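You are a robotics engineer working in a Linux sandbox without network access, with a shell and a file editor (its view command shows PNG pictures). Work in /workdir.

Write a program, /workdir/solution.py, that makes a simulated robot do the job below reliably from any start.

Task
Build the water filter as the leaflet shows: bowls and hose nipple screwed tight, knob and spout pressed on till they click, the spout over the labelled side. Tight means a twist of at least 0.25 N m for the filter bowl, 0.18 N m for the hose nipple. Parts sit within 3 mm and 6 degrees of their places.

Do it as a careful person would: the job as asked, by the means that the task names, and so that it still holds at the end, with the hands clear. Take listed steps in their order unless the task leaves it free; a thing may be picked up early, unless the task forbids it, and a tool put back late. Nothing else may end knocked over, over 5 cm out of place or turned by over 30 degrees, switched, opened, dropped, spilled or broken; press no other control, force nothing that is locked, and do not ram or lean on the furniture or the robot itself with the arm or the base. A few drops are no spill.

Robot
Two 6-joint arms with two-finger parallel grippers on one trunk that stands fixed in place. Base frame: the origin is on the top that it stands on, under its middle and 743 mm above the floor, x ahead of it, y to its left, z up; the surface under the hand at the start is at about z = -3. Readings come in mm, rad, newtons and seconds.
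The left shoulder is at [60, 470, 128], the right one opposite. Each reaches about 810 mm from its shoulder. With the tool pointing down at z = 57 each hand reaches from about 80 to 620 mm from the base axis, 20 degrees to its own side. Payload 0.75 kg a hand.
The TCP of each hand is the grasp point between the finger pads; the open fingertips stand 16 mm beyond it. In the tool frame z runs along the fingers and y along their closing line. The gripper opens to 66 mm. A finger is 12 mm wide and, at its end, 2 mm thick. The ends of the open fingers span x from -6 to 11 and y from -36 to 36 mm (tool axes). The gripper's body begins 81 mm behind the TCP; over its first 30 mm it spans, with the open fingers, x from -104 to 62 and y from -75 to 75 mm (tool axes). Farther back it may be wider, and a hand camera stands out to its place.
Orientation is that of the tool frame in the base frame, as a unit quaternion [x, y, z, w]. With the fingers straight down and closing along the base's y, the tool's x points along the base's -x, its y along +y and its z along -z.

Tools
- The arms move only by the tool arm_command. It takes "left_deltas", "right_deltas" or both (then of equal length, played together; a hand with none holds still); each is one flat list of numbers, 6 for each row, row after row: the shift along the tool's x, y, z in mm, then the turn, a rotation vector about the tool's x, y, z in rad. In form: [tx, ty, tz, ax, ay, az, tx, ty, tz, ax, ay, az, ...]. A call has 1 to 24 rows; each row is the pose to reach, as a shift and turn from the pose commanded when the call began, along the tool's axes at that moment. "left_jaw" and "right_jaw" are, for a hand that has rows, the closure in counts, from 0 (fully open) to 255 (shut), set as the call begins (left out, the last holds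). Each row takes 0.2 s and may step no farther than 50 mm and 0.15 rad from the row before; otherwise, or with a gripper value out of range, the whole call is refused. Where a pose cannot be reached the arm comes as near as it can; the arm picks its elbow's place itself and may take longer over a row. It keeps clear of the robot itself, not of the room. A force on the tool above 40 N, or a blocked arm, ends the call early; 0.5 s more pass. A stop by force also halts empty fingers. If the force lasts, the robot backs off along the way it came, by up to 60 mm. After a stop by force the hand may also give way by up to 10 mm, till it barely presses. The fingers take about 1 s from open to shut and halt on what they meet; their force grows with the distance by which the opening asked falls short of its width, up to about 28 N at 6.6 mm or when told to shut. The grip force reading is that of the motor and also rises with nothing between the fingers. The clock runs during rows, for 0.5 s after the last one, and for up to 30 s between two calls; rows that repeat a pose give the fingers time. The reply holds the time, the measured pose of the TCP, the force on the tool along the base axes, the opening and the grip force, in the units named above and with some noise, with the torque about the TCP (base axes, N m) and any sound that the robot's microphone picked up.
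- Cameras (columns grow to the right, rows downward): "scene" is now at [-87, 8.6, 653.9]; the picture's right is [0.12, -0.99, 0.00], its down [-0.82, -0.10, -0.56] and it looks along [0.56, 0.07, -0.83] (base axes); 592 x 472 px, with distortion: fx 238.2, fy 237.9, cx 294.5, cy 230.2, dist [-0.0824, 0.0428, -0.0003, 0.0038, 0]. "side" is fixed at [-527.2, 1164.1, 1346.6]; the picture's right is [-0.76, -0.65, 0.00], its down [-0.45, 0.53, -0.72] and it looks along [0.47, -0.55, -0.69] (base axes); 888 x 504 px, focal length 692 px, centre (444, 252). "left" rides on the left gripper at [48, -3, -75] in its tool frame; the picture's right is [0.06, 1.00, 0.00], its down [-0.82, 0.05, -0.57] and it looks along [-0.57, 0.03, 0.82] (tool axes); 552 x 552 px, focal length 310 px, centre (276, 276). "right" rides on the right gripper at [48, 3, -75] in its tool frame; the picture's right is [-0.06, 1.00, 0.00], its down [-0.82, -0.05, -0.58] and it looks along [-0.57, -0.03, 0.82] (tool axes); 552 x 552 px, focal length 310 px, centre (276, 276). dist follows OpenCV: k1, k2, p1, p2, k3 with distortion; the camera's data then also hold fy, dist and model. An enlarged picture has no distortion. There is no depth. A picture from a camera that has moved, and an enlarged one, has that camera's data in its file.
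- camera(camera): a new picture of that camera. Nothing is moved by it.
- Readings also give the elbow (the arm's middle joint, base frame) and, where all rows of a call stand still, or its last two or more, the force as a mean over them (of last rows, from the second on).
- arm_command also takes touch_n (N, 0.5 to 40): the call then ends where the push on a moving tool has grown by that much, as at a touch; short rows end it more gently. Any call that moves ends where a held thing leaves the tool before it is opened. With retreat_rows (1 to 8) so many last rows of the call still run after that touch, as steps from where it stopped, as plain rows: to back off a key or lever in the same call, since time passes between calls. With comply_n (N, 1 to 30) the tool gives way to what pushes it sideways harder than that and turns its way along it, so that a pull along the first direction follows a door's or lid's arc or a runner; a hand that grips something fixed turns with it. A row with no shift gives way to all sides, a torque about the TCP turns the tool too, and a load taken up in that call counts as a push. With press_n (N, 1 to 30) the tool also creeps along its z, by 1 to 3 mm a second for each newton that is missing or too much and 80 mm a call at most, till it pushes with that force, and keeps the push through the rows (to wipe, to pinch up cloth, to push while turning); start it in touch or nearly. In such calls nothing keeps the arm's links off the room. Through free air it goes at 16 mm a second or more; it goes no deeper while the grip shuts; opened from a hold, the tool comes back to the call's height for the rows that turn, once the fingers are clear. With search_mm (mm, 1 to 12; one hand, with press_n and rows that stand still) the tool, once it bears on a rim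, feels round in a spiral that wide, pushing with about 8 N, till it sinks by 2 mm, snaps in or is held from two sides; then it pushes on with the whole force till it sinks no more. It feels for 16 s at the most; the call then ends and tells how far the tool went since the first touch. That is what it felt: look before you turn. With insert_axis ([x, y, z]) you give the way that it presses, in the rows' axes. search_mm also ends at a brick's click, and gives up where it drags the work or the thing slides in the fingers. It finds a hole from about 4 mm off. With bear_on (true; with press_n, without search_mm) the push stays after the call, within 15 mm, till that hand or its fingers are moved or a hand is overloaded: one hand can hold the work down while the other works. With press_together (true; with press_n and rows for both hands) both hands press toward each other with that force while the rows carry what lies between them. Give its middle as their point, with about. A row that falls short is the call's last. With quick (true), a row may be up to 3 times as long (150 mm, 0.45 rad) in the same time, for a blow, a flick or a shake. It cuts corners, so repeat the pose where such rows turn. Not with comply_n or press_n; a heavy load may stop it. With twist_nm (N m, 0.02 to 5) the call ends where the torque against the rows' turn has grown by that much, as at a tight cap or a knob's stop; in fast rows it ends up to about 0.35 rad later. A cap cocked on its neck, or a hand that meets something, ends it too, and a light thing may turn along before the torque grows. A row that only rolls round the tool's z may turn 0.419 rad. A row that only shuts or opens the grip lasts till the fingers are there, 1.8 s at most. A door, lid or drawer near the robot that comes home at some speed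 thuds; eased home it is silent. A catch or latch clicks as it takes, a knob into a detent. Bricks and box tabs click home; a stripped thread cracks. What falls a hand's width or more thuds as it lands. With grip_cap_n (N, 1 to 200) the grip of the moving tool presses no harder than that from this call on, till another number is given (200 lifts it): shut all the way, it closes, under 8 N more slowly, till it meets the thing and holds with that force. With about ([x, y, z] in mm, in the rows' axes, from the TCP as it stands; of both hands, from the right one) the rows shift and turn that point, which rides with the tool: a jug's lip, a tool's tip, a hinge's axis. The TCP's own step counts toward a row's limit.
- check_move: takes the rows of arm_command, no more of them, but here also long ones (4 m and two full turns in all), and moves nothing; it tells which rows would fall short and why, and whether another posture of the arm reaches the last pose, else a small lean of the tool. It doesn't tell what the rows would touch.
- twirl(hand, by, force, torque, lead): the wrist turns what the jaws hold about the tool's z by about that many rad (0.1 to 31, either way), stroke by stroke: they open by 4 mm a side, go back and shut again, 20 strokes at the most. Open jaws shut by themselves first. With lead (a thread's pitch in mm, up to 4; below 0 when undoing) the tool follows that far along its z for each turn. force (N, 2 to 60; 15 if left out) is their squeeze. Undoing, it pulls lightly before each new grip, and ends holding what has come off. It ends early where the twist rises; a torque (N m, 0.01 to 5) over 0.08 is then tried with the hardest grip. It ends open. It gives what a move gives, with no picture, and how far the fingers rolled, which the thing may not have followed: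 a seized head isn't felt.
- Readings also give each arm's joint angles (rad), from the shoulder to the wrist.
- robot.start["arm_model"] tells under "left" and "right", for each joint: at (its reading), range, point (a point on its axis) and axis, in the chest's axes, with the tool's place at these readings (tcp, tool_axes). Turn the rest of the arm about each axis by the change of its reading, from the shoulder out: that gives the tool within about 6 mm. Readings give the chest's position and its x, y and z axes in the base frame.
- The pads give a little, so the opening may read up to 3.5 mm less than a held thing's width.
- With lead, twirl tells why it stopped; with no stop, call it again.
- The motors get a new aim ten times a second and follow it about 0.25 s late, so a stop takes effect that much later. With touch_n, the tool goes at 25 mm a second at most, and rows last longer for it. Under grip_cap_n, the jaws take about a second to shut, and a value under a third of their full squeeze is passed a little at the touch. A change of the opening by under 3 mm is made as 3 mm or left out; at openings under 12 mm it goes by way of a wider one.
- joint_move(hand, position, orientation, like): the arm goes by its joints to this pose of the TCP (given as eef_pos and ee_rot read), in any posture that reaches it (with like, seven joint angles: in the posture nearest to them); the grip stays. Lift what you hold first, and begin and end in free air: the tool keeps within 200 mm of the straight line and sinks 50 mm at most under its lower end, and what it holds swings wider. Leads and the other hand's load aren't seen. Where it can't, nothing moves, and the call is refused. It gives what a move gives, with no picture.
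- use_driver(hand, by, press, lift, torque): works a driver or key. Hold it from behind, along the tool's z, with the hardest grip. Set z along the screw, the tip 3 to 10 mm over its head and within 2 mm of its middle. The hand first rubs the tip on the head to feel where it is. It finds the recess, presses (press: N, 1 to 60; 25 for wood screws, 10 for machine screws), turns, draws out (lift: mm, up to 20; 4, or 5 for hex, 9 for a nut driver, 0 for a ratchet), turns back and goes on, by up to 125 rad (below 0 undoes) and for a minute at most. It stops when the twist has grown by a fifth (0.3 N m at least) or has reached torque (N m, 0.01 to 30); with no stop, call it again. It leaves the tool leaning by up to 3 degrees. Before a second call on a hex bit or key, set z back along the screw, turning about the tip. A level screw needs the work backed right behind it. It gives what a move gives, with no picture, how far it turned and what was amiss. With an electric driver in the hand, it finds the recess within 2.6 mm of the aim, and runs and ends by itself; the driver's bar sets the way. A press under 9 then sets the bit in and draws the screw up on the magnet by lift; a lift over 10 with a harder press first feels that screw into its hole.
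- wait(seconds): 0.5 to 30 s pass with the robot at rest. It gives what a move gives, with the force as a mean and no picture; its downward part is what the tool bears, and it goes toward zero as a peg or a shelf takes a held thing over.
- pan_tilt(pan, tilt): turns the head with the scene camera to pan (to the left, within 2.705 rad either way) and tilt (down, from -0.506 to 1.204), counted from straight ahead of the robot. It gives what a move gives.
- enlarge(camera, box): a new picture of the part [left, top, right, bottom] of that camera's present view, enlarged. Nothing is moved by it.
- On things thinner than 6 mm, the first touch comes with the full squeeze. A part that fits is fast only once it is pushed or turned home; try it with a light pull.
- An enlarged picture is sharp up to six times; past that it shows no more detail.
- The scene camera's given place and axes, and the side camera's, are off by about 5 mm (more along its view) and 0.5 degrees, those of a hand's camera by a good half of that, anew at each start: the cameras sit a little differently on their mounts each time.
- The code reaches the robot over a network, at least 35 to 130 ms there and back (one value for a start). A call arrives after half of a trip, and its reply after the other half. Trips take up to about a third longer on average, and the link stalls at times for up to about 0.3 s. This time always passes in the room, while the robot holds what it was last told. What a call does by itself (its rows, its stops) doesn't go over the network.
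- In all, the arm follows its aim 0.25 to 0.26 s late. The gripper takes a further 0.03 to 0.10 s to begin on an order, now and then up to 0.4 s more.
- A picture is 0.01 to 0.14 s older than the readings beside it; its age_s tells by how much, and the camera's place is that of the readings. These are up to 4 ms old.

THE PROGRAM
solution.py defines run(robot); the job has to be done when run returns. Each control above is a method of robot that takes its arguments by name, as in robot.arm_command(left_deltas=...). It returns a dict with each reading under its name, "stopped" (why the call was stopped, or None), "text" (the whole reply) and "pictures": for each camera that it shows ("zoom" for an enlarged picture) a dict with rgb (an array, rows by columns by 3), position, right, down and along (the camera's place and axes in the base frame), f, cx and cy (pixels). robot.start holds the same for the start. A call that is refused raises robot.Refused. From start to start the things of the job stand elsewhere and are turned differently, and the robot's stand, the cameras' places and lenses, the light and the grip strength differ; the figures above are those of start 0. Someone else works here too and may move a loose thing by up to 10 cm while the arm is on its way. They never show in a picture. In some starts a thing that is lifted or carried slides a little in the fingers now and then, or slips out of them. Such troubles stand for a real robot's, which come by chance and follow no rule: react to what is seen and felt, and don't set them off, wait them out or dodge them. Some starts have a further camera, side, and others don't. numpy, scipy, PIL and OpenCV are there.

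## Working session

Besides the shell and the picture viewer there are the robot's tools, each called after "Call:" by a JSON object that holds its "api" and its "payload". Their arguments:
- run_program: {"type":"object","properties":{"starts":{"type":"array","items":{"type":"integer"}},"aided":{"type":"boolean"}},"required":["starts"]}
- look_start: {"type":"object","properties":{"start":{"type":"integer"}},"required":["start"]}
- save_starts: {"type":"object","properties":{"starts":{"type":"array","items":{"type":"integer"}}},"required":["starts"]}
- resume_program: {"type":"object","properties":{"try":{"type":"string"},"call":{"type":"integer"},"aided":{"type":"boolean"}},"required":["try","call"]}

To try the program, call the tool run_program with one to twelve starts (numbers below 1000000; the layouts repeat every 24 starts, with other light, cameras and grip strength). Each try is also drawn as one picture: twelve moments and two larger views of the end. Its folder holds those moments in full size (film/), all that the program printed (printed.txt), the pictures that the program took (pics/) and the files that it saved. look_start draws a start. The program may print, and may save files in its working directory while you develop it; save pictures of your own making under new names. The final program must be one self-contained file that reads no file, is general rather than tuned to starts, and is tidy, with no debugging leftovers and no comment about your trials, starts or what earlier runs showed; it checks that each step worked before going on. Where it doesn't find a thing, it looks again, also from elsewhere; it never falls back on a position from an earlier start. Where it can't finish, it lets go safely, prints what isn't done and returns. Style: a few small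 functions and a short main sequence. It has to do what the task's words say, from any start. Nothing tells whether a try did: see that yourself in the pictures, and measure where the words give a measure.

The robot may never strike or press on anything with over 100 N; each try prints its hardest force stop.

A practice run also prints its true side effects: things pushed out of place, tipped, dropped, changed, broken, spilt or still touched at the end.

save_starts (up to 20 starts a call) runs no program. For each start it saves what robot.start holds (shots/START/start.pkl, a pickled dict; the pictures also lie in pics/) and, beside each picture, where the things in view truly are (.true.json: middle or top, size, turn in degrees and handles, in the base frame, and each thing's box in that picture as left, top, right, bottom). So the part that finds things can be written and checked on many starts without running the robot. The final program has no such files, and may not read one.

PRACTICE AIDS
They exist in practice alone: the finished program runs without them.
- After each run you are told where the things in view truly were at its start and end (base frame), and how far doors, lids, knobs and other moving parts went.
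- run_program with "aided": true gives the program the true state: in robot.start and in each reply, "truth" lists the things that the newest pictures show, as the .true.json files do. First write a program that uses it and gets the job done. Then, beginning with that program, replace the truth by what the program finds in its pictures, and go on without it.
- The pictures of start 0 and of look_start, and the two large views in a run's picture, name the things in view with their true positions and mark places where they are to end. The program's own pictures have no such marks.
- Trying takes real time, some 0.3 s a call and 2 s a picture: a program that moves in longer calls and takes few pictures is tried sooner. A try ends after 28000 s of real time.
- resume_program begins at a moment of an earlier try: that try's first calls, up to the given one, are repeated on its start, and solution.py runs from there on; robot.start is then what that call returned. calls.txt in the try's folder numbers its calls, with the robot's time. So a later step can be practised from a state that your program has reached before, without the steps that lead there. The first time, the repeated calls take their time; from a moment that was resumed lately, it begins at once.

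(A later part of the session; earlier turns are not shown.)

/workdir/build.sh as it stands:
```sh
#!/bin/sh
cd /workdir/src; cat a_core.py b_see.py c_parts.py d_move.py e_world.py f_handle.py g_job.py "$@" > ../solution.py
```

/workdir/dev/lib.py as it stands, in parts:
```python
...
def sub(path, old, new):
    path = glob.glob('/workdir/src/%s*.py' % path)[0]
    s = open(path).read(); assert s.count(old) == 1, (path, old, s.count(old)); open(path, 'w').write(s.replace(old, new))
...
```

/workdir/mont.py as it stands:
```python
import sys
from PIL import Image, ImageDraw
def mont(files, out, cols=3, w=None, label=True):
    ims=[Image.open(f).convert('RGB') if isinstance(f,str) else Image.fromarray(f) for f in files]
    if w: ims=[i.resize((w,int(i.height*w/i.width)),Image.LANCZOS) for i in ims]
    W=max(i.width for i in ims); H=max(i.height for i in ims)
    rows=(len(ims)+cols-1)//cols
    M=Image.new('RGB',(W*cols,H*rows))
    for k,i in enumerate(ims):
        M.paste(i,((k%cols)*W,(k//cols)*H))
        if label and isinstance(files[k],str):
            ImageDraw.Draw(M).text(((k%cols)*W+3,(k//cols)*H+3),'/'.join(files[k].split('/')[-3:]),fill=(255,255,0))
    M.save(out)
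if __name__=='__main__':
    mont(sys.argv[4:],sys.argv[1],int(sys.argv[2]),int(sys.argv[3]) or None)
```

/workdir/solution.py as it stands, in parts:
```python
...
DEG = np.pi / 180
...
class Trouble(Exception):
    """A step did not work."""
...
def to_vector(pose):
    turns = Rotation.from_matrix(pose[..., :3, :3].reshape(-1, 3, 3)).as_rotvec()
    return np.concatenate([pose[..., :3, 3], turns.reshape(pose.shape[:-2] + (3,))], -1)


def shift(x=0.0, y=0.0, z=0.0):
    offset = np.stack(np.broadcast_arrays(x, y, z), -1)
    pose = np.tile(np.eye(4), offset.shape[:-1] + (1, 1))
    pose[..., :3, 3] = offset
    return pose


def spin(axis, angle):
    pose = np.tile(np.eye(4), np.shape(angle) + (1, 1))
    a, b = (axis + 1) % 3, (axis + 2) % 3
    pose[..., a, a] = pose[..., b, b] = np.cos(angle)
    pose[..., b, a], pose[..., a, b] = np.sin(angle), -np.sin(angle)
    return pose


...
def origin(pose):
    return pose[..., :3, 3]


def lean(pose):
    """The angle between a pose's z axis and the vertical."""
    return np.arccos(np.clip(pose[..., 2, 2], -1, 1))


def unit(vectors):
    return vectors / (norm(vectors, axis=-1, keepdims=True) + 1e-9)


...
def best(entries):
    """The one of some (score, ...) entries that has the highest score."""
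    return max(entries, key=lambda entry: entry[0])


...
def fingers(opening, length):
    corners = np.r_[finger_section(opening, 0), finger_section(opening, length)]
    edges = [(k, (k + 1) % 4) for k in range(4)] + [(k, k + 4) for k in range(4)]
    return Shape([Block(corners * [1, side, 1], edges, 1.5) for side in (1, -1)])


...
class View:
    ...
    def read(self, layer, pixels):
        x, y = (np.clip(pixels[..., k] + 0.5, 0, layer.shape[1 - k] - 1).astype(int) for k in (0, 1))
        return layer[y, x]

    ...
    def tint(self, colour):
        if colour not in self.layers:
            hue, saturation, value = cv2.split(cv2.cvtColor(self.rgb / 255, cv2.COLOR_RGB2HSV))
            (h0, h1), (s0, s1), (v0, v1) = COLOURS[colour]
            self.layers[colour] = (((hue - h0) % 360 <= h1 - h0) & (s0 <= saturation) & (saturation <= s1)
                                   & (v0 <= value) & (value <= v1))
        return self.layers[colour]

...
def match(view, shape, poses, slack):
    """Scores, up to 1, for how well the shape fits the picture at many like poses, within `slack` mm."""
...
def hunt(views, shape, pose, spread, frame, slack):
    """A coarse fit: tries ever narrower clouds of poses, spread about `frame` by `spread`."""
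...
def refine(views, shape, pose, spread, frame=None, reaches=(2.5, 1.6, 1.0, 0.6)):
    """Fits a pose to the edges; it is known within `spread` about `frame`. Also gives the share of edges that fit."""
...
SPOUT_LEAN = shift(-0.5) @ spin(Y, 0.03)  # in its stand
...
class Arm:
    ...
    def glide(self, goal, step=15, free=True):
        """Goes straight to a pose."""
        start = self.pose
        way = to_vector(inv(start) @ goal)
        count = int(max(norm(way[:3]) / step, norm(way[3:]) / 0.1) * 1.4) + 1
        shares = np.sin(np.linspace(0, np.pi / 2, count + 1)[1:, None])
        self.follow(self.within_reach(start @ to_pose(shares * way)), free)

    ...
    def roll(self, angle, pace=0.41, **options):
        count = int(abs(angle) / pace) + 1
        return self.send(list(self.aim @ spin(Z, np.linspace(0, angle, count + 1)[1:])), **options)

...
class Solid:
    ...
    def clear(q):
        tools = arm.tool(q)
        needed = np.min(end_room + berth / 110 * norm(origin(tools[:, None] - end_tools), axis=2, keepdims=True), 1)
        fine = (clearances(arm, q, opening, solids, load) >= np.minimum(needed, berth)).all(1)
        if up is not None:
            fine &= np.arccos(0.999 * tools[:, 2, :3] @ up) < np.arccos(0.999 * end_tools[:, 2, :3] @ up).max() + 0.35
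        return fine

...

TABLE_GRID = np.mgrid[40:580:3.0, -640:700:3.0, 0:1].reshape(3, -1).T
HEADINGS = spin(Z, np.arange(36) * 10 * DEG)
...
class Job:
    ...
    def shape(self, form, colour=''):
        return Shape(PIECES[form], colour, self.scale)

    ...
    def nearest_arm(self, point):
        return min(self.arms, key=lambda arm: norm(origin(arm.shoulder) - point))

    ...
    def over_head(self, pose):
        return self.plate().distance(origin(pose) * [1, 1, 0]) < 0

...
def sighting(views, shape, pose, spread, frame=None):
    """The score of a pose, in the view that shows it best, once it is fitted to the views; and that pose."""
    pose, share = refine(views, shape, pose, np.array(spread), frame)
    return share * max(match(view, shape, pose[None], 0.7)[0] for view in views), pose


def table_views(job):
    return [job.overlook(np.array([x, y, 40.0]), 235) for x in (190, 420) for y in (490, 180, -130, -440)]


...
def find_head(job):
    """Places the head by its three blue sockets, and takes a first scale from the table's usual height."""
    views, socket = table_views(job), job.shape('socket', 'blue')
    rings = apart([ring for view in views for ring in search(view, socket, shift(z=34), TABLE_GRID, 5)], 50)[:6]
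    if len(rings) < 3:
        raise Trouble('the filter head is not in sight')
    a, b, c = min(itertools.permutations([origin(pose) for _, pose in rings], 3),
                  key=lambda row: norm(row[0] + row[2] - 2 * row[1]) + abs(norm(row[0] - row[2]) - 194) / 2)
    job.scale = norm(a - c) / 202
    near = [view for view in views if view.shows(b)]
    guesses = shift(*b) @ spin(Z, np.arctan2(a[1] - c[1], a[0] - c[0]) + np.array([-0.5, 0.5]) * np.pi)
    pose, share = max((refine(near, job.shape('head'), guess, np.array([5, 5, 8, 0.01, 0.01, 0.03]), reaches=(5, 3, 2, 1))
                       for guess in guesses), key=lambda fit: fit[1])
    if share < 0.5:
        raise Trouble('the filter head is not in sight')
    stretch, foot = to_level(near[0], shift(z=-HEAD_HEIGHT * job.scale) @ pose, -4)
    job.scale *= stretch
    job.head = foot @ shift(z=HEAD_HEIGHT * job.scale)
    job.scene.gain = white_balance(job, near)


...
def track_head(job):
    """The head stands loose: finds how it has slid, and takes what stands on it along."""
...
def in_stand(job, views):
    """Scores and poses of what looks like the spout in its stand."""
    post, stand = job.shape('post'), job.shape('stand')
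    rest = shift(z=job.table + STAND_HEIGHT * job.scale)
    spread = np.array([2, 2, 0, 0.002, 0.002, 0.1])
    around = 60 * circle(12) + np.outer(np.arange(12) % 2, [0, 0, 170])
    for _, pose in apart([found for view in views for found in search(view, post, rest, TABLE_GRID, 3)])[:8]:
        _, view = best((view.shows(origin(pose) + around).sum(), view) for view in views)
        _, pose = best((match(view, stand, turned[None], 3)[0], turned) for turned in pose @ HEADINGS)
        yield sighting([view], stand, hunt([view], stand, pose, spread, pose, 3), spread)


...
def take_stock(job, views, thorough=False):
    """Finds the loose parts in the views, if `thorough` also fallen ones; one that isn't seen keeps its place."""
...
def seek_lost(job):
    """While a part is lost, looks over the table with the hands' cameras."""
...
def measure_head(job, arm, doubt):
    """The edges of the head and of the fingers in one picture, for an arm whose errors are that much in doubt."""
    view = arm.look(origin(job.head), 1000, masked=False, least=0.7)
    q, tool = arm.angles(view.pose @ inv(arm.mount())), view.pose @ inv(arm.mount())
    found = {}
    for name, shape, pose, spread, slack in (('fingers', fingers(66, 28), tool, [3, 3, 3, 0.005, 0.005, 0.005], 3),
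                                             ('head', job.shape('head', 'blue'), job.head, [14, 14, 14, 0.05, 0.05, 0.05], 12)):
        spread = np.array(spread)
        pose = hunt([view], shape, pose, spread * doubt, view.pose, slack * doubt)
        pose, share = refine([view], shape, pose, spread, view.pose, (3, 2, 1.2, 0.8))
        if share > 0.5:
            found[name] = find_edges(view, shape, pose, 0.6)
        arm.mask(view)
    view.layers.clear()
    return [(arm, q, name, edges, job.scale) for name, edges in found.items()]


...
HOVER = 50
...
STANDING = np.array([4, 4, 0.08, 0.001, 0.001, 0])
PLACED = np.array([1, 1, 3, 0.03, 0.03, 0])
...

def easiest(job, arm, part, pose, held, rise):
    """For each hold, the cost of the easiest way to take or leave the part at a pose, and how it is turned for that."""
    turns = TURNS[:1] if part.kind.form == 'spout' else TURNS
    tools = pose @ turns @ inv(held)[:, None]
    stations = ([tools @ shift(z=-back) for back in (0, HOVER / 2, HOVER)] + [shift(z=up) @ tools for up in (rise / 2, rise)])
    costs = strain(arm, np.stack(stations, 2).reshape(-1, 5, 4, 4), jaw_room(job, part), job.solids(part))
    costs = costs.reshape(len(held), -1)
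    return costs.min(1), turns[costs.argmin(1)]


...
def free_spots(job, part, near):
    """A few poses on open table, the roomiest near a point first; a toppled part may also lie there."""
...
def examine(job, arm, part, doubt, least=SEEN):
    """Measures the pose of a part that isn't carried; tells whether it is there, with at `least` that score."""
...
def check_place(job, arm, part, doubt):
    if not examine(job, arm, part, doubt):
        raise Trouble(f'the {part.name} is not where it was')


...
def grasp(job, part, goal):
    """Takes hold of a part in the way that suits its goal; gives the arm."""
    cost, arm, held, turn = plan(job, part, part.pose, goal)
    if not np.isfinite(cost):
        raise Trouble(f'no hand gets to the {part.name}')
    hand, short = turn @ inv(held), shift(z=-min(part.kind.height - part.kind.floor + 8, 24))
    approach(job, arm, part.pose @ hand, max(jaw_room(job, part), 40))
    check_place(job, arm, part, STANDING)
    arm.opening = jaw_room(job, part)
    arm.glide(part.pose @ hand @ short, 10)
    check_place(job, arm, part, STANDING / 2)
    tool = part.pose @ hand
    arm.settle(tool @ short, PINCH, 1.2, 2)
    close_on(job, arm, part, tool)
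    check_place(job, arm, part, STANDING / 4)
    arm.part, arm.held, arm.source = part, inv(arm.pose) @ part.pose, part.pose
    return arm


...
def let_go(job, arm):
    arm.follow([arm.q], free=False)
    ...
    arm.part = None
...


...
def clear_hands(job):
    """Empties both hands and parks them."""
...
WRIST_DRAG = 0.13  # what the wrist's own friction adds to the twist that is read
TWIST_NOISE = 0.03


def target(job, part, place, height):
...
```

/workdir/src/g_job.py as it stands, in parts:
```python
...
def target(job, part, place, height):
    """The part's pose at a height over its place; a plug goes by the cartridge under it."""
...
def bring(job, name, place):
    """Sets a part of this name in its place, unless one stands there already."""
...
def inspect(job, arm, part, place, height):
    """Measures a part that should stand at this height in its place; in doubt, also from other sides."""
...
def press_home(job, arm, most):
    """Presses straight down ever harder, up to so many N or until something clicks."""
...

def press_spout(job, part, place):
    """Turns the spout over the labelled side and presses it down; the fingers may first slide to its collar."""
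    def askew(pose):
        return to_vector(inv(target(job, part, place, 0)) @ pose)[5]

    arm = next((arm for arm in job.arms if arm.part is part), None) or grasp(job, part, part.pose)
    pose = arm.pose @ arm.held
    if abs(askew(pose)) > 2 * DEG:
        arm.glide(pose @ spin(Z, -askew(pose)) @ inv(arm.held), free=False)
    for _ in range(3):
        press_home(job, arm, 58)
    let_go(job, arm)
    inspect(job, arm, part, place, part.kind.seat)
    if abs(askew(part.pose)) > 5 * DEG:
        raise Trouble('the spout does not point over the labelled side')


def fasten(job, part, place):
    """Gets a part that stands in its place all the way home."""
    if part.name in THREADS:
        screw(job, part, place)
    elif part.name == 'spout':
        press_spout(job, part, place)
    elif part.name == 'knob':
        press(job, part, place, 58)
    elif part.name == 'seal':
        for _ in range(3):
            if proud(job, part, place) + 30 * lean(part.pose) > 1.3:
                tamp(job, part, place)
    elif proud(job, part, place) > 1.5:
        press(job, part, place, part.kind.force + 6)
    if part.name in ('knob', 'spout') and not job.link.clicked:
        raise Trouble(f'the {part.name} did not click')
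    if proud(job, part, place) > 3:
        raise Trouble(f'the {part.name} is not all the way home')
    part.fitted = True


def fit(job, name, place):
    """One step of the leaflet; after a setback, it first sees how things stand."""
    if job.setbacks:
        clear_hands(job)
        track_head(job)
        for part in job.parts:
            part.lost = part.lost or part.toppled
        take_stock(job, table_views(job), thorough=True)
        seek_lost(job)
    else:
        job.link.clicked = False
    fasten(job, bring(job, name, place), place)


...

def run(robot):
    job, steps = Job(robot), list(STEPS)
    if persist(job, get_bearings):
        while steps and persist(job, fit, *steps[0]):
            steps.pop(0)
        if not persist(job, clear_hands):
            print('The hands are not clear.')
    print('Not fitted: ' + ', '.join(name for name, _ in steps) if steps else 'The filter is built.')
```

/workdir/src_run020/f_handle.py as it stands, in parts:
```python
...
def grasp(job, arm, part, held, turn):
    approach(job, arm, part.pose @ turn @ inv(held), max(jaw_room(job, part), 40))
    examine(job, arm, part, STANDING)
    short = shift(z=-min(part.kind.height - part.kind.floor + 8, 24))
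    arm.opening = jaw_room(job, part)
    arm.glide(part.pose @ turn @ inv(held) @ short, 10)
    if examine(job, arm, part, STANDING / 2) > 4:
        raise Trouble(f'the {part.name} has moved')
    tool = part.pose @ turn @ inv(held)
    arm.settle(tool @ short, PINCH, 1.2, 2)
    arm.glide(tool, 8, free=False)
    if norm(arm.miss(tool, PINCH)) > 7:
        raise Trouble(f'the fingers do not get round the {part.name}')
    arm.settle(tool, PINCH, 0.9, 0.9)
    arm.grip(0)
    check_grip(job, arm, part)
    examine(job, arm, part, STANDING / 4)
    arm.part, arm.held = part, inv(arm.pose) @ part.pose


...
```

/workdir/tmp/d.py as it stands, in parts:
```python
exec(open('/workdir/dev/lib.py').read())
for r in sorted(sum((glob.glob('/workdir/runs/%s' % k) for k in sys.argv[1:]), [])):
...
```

```bash
cd /workdir && cat > tmp/e.py <<'E'
exec(open('/workdir/dev/lib.py').read())
sub('e_', '''    """Scores and poses of what looks like the spout in its stand."""
    post, stand = job.shape('post'), job.shape('stand')''', '''    """Scores and poses of what looks like the spout in its stand; the arc tells it from the empty stand."""
    post, stand, arc = job.shape('post'), job.shape('stand'), job.shape('arc')''')
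sub('e_', '''        yield sighting([view], stand, hunt([view], stand, pose, spread, pose, 3), spread)
''', '''        score, pose = sighting([view], stand, hunt([view], stand, pose, spread, pose, 3), spread)
        if match(view, arc, (pose @ SPOUT_LEAN)[None], 1)[0] > 0.3:
            yield score, pose
''')
sub('f_', '''    check_place(job, arm, part, STANDING / 4)
    arm.part,''', '''    examine(job, arm, part, STANDING / 4)
    part.lost = False  # the grip has told that it is there, even if the fingers hide it
    arm.part,''')
s = open('/workdir/src/g_job.py').read()
a, b = s.index('def press_spout'), s.index('def fasten')
s = s[:a] + '''def press_spout(job, part, place):
    """Turns the spout over the labelled side and presses it down; the fingers may first slide to its collar."""
    def askew(pose):
        return to_vector(inv(target(job, part, place, 0)) @ pose)[5]

    arm = job.nearest_arm(origin(part.pose))
    if not job.link.clicked:
        arm = next((arm for arm in job.arms if arm.part is part), None) or grasp(job, part, part.pose)
        pose = arm.pose @ arm.held
        if abs(askew(pose)) > 2 * DEG:
            arm.glide(pose @ spin(Z, -askew(pose)) @ inv(arm.held), free=False)
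        for _ in range(3):
            press_home(job, arm, 58)
        let_go(job, arm)
    inspect(job, arm, part, place, part.kind.seat)
    if abs(askew(part.pose)) > 6 * DEG:
        raise Trouble('the spout does not point over the labelled side')


''' + s[b:]
a, b = s.index('def fit('), s.index('def run(')
s = s[:a] + '''def reassess(job):
    """Frees the hands and sees how things stand: a lost part may still be on the head, and a toppled one may roll."""
    clear_hands(job)
    track_head(job)
    for part in job.parts:
        if not part.lost:
            part.lost = part.toppled
        elif part.pose is not None and job.over_head(part.pose):
            examine(job, job.nearest_arm(origin(part.pose)), part, 2 * PLACED)
    take_stock(job, table_views(job), thorough=True)
    seek_lost(job)


def fit(job, name, place):
    """One step of the leaflet."""
    if job.setbacks:
        reassess(job)
    else:
        job.link.clicked = False
    fasten(job, bring(job, name, place), place)


def persist(job, step, *arguments):
    """Tries a step a few times; tells whether it worked. A fit that breaks down is a setback like any other."""
    for attempt in range(6):
        job.setbacks = attempt
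        try:
            step(job, *arguments)
            return True
        except (Trouble, ValueError, IndexError, cv2.error) as trouble:
            print(f'Setback: {trouble}.')
    return False


''' + s[b:]
open('/workdir/src/g_job.py', 'w').write(s)
E
python tmp/e.py; ./build.sh; python dev/lint.py; awk 'length>120{print NR": "$0}' solution.py
```

```text
unused {'X', '_'}
unused methods []
1923 lines; longer than 120: [341, 723, 1059, 1219, 1245, 1361, 1652, 1675]
341:     share = (clear * view.read(view.tint(shape.colour), pixels)).sum(-1) / np.maximum(clear.sum(-1), 0.4 * len(shape.core))
723:         """A small step to a pose. Big joints rest where theirs is too small, and the wrist makes up for them at the tip."""
1059:     pose, share = max((refine(near, job.shape('head'), guess, np.array([5, 5, 8, 0.01, 0.01, 0.03]), reaches=(5, 3, 2, 1))
1219: ERROR_SPREAD = np.r_[15, 15, 12, np.full(3, DEG), np.array([1, 1, 1, 2.5, 2.5, 2.5]) * DEG, 3, 3, 4, np.full(3, 0.4 * DEG)]
1245:                                              ('head', job.shape('head', 'blue'), job.head, [14, 14, 14, 0.05, 0.05, 0.05], 12)):
1361:     stations = ([tools @ shift(z=-back) for back in (0, HOVER / 2, HOVER)] + [shift(z=up) @ tools for up in (rise / 2, rise)])
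1652:     return offset[2] if norm(offset[:2]) < 3.5 and lean(part.pose) < (15 if part.kind.height < 25 else 6) * DEG else np.inf
1675:         for spot in free_spots(job, mover, np.array([150, 0, 0]) if mover is part else origin(start) + 150 * unit(away)):
```

```bash
cd /workdir && cat > tmp/e.py <<'E'
exec(open('/workdir/dev/lib.py').read())
sub('b_', '''    share = (clear * view.read(view.tint(shape.colour), pixels)).sum(-1) / np.maximum(clear.sum(-1), 0.4 * len(shape.core))
''', '''    tinted = clear * view.read(view.tint(shape.colour), pixels)
    share = tinted.sum(-1) / np.maximum(clear.sum(-1), 0.4 * len(shape.core))
''')
sub('d_', "A small step to a pose. Big joints rest where theirs is too small, and the wrist makes up for them at the tip.", "A small step to a pose. Big joints rest if theirs is too small; the wrist makes up for that at the tip.")
sub('e_', '''    pose, share = max((refine(near, job.shape('head'), guess, np.array([5, 5, 8, 0.01, 0.01, 0.03]), reaches=(5, 3, 2, 1))
                       for guess in guesses), key=lambda fit: fit[1])
''', '''    spread = np.array([5, 5, 8, 0.01, 0.01, 0.03])
    fits = [refine(near, job.shape('head'), guess, spread, reaches=(5, 3, 2, 1)) for guess in guesses]
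    share, pose = best((share, pose) for pose, share in fits)
''')
sub('e_', '''    """Places the head by its three blue sockets, and takes a first scale from the table's usual height."""''',
 '''    """Finds the head by its three blue sockets and ties the work's axes to it; its scale is a first guess."""''')
sub('e_', "@ pose, -4)", "@ pose, TABLE_LEVEL)")
sub('e_', "TABLE_GRID = np.mgrid", "TABLE_LEVEL = -4  # in the work's axes, by definition; calibration finds how high the arms and cameras stand\nTABLE_GRID = np.mgrid")
sub('e_', '''ERROR_SPREAD = np.r_[15, 15, 12, np.full(3, DEG), np.array([1, 1, 1, 2.5, 2.5, 2.5]) * DEG, 3, 3, 4, np.full(3, 0.4 * DEG)]''',
 '''ERROR_SPREAD = np.r_[15, 15, 12, np.full(3, DEG),  # the shoulder's pose
                     np.array([1, 1, 1, 2.5, 2.5, 2.5]) * DEG,  # the joints' zeros
                     3, 3, 4, np.full(3, 0.4 * DEG)]  # the camera's mount''')
sub('e_', '''    for name, shape, pose, spread, slack in (('fingers', fingers(66, 28), tool, [3, 3, 3, 0.005, 0.005, 0.005], 3),
                                             ('head', job.shape('head', 'blue'), job.head, [14, 14, 14, 0.05, 0.05, 0.05], 12)):
        spread = np.array(spread)
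''', '''    for name, shape, pose, spread, slack in (('fingers', fingers(66, 28), tool, np.repeat([3, 0.005], 3), 3),
                                             ('head', head, job.head, np.repeat([14, 0.05], 3), 12)):
''')
sub('e_', '''    found = {}
    for name''', '''    head, found = job.shape('head', 'blue'), {}
    for name''')
sub('f_', '''    stations = ([tools @ shift(z=-back) for back in (0, HOVER / 2, HOVER)] + [shift(z=up) @ tools for up in (rise / 2, rise)])
''', '''    stations = [tools @ shift(z=-back) for back in (0, HOVER / 2, HOVER)]
    stations += [shift(z=up) @ tools for up in (height / 2, height)]
''')
sub('f_', "def easiest(job, arm, part, pose, held, rise):", "def easiest(job, arm, part, pose, held, height):")
sub('g_', '''    return offset[2] if norm(offset[:2]) < 3.5 and lean(part.pose) < (15 if part.kind.height < 25 else 6) * DEG else np.inf
''', '''    straight = lean(part.pose) < (15 if part.kind.height < 25 else 6) * DEG
    return offset[2] if straight and norm(offset[:2]) < 3.5 else np.inf
''')
sub('g_', '''        for spot in free_spots(job, mover, np.array([150, 0, 0]) if mover is part else origin(start) + 150 * unit(away)):
''', '''        for spot in free_spots(job, mover, BETWEEN_ARMS if mover is part else origin(start) + 150 * unit(away)):
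''')
sub('g_', "TWIST_NOISE = 0.03\n", "TWIST_NOISE = 0.03\nBETWEEN_ARMS = np.array([150, 0, 0])\n")
E
python tmp/e.py; ./build.sh; python dev/lint.py; python - <<'E'
import re
s = open('/workdir/solution.py').read()
for m in re.finditer(r'(\n*)(# -{20,} .*)(\n*)', s): print(len(m.group(1)), m.group(2)[-28:], len(m.group(3)))
E
grep -n "#" solution.py | grep -v "# ----" | cut -c1-150; python -m pyflakes solution.py 2>&1 | head -3
```

```text
unused {'_', 'X'}
unused methods []
1930 lines; longer than 120: []
3 ---------- poses and fitting 2
3 ------- the arms' kinematics 2
3 --------------------- shapes 1
3 ------------------- pictures 2
3 ----- the filter, at scale 1 1
2 ------------------ the robot 2
3 -------------- keeping clear 2
3 -------------- what is where 2
3 ---------------- calibration 2
3 --------- taking and placing 2
3 ------------------ the steps 2
106:SOFTNESS = np.array([0, 0.16, 0.18, 0.2, 0.6, 0]) * DEG  # per N m
139:# A piece gives its outline as an eye sees it: points, and normals that point away from the piece.
262:COLOURS = {  # hue in degrees, saturation and value: each from, to
447:# Head axes: the origin is in the floor of the middle socket, y points to the inlet, the labels lie toward -x.
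449:HEAD_HEIGHT, PLATE_HEIGHT = 39.3, 38.6  # over the table
460:SPOUT_LEAN = shift(-0.5) @ spin(Y, 0.03)  # in its stand
488:FALLEN = {  # how a part that has fallen over lies or leans
506:    usual: float  # the score of a clear sighting
509:    waist: float  # the width that the fingers take
510:    floor: float  # how far down the fingertips go
511:    force: float  # the most that it is pushed in with while it is held, in N
512:    top: float  # where it is clear of all that stands in its place
513:    mouth: float  # where it begins to go in
514:    rest: float  # where it is let go
515:    seat: float  # where it ends
583:        self.errors = np.zeros(18)  # of the shoulder's pose, the joints' zeros and the camera's mount
586:        self.part = self.held = self.source = None  # what it holds, its pose in tool axes, and where it was
776:PINCH = np.array([3.5, 0, 13.0])  # where the pads meet a part, in tool axes
892:TABLE_LEVEL = -4  # in the work's axes, by definition; calibration finds how high the arms and cameras stand
895:SEEN = 0.17  # the least score of a thing that is looked at closely
902:    pose: np.ndarray = None  # where it was last seen
903:    last_known: np.ndarray = None  # where it surely was
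1221:GAZES = [(0.12, 1.0), (-0.1, 1.05), (0.3, 0.9)]  # pan and tilt, one for each attempt
1222:ERROR_SPREAD = np.r_[15, 15, 12, np.full(3, DEG),  # the shoulder's pose
1223:                     np.array([1, 1, 1, 2.5, 2.5, 2.5]) * DEG,  # the joints' zeros
1224:                     3, 3, 4, np.full(3, 0.4 * DEG)]  # the camera's mount
1330:# How far a part may be from where it is thought to be: a shift and a turn, along and about x, y and z.
1518:    part.lost = False  # the grip has told that it is there, even if the fingers hide it
1639:THREADS = {'nipple': (2.0, 0.18), 'bowl': (3.0, 0.25)}  # the pitch, and the twist in N m that counts as tight
1640:WRIST_DRAG = 0.13  # what the wrist's own friction adds to the twist that is read
python3.13: No module named pyflakes
```

```bash
cd /workdir && (timeout 550 python dev/t_kin.py -24 -12 > tmp/k1.txt 2>&1 &) ; timeout 550 python dev/t_kin.py -12 0 > tmp/k2.txt 2>&1; sleep 20; cut -c1-200 tmp/k1.txt tmp/k2.txt
```

```text
Traceback (most recent call last):
  File "/workdir/dev/t_kin.py", line 62, in <module>
    with contextlib.redirect_stdout(text): job = dry(seed)
                                                 ~~~^^^^^^
  File "/workdir/dev/t_kin.py", line 53, in dry
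    job = layout(seed)
  File "/workdir/dev/t_kin.py", line 6, in layout
    if seed < 0: return restore(Job(FakeRobot), L[-seed - 1])
                                                ~^^^^^^^^^^^
KeyError: 23
-12 y180 19s
-11 y89 22s
-10 y-47 16s
-9 y153 20s
-8 y120 17s
-7 y128 15s
-6 y157 19s
-5 y111 16s
-4 y114 17s
-3 y-85 15s
-2 y8 16s
-1 y107 18s plug:r7
```

```bash
cd /workdir && sed -i '1i\\' src/d_move.py && ./build.sh z_dev.py && python dev/lint.py | head -2 && cp -r src tmp/src_run033
```

```text
unused {'X', '_'}
unused methods []
```

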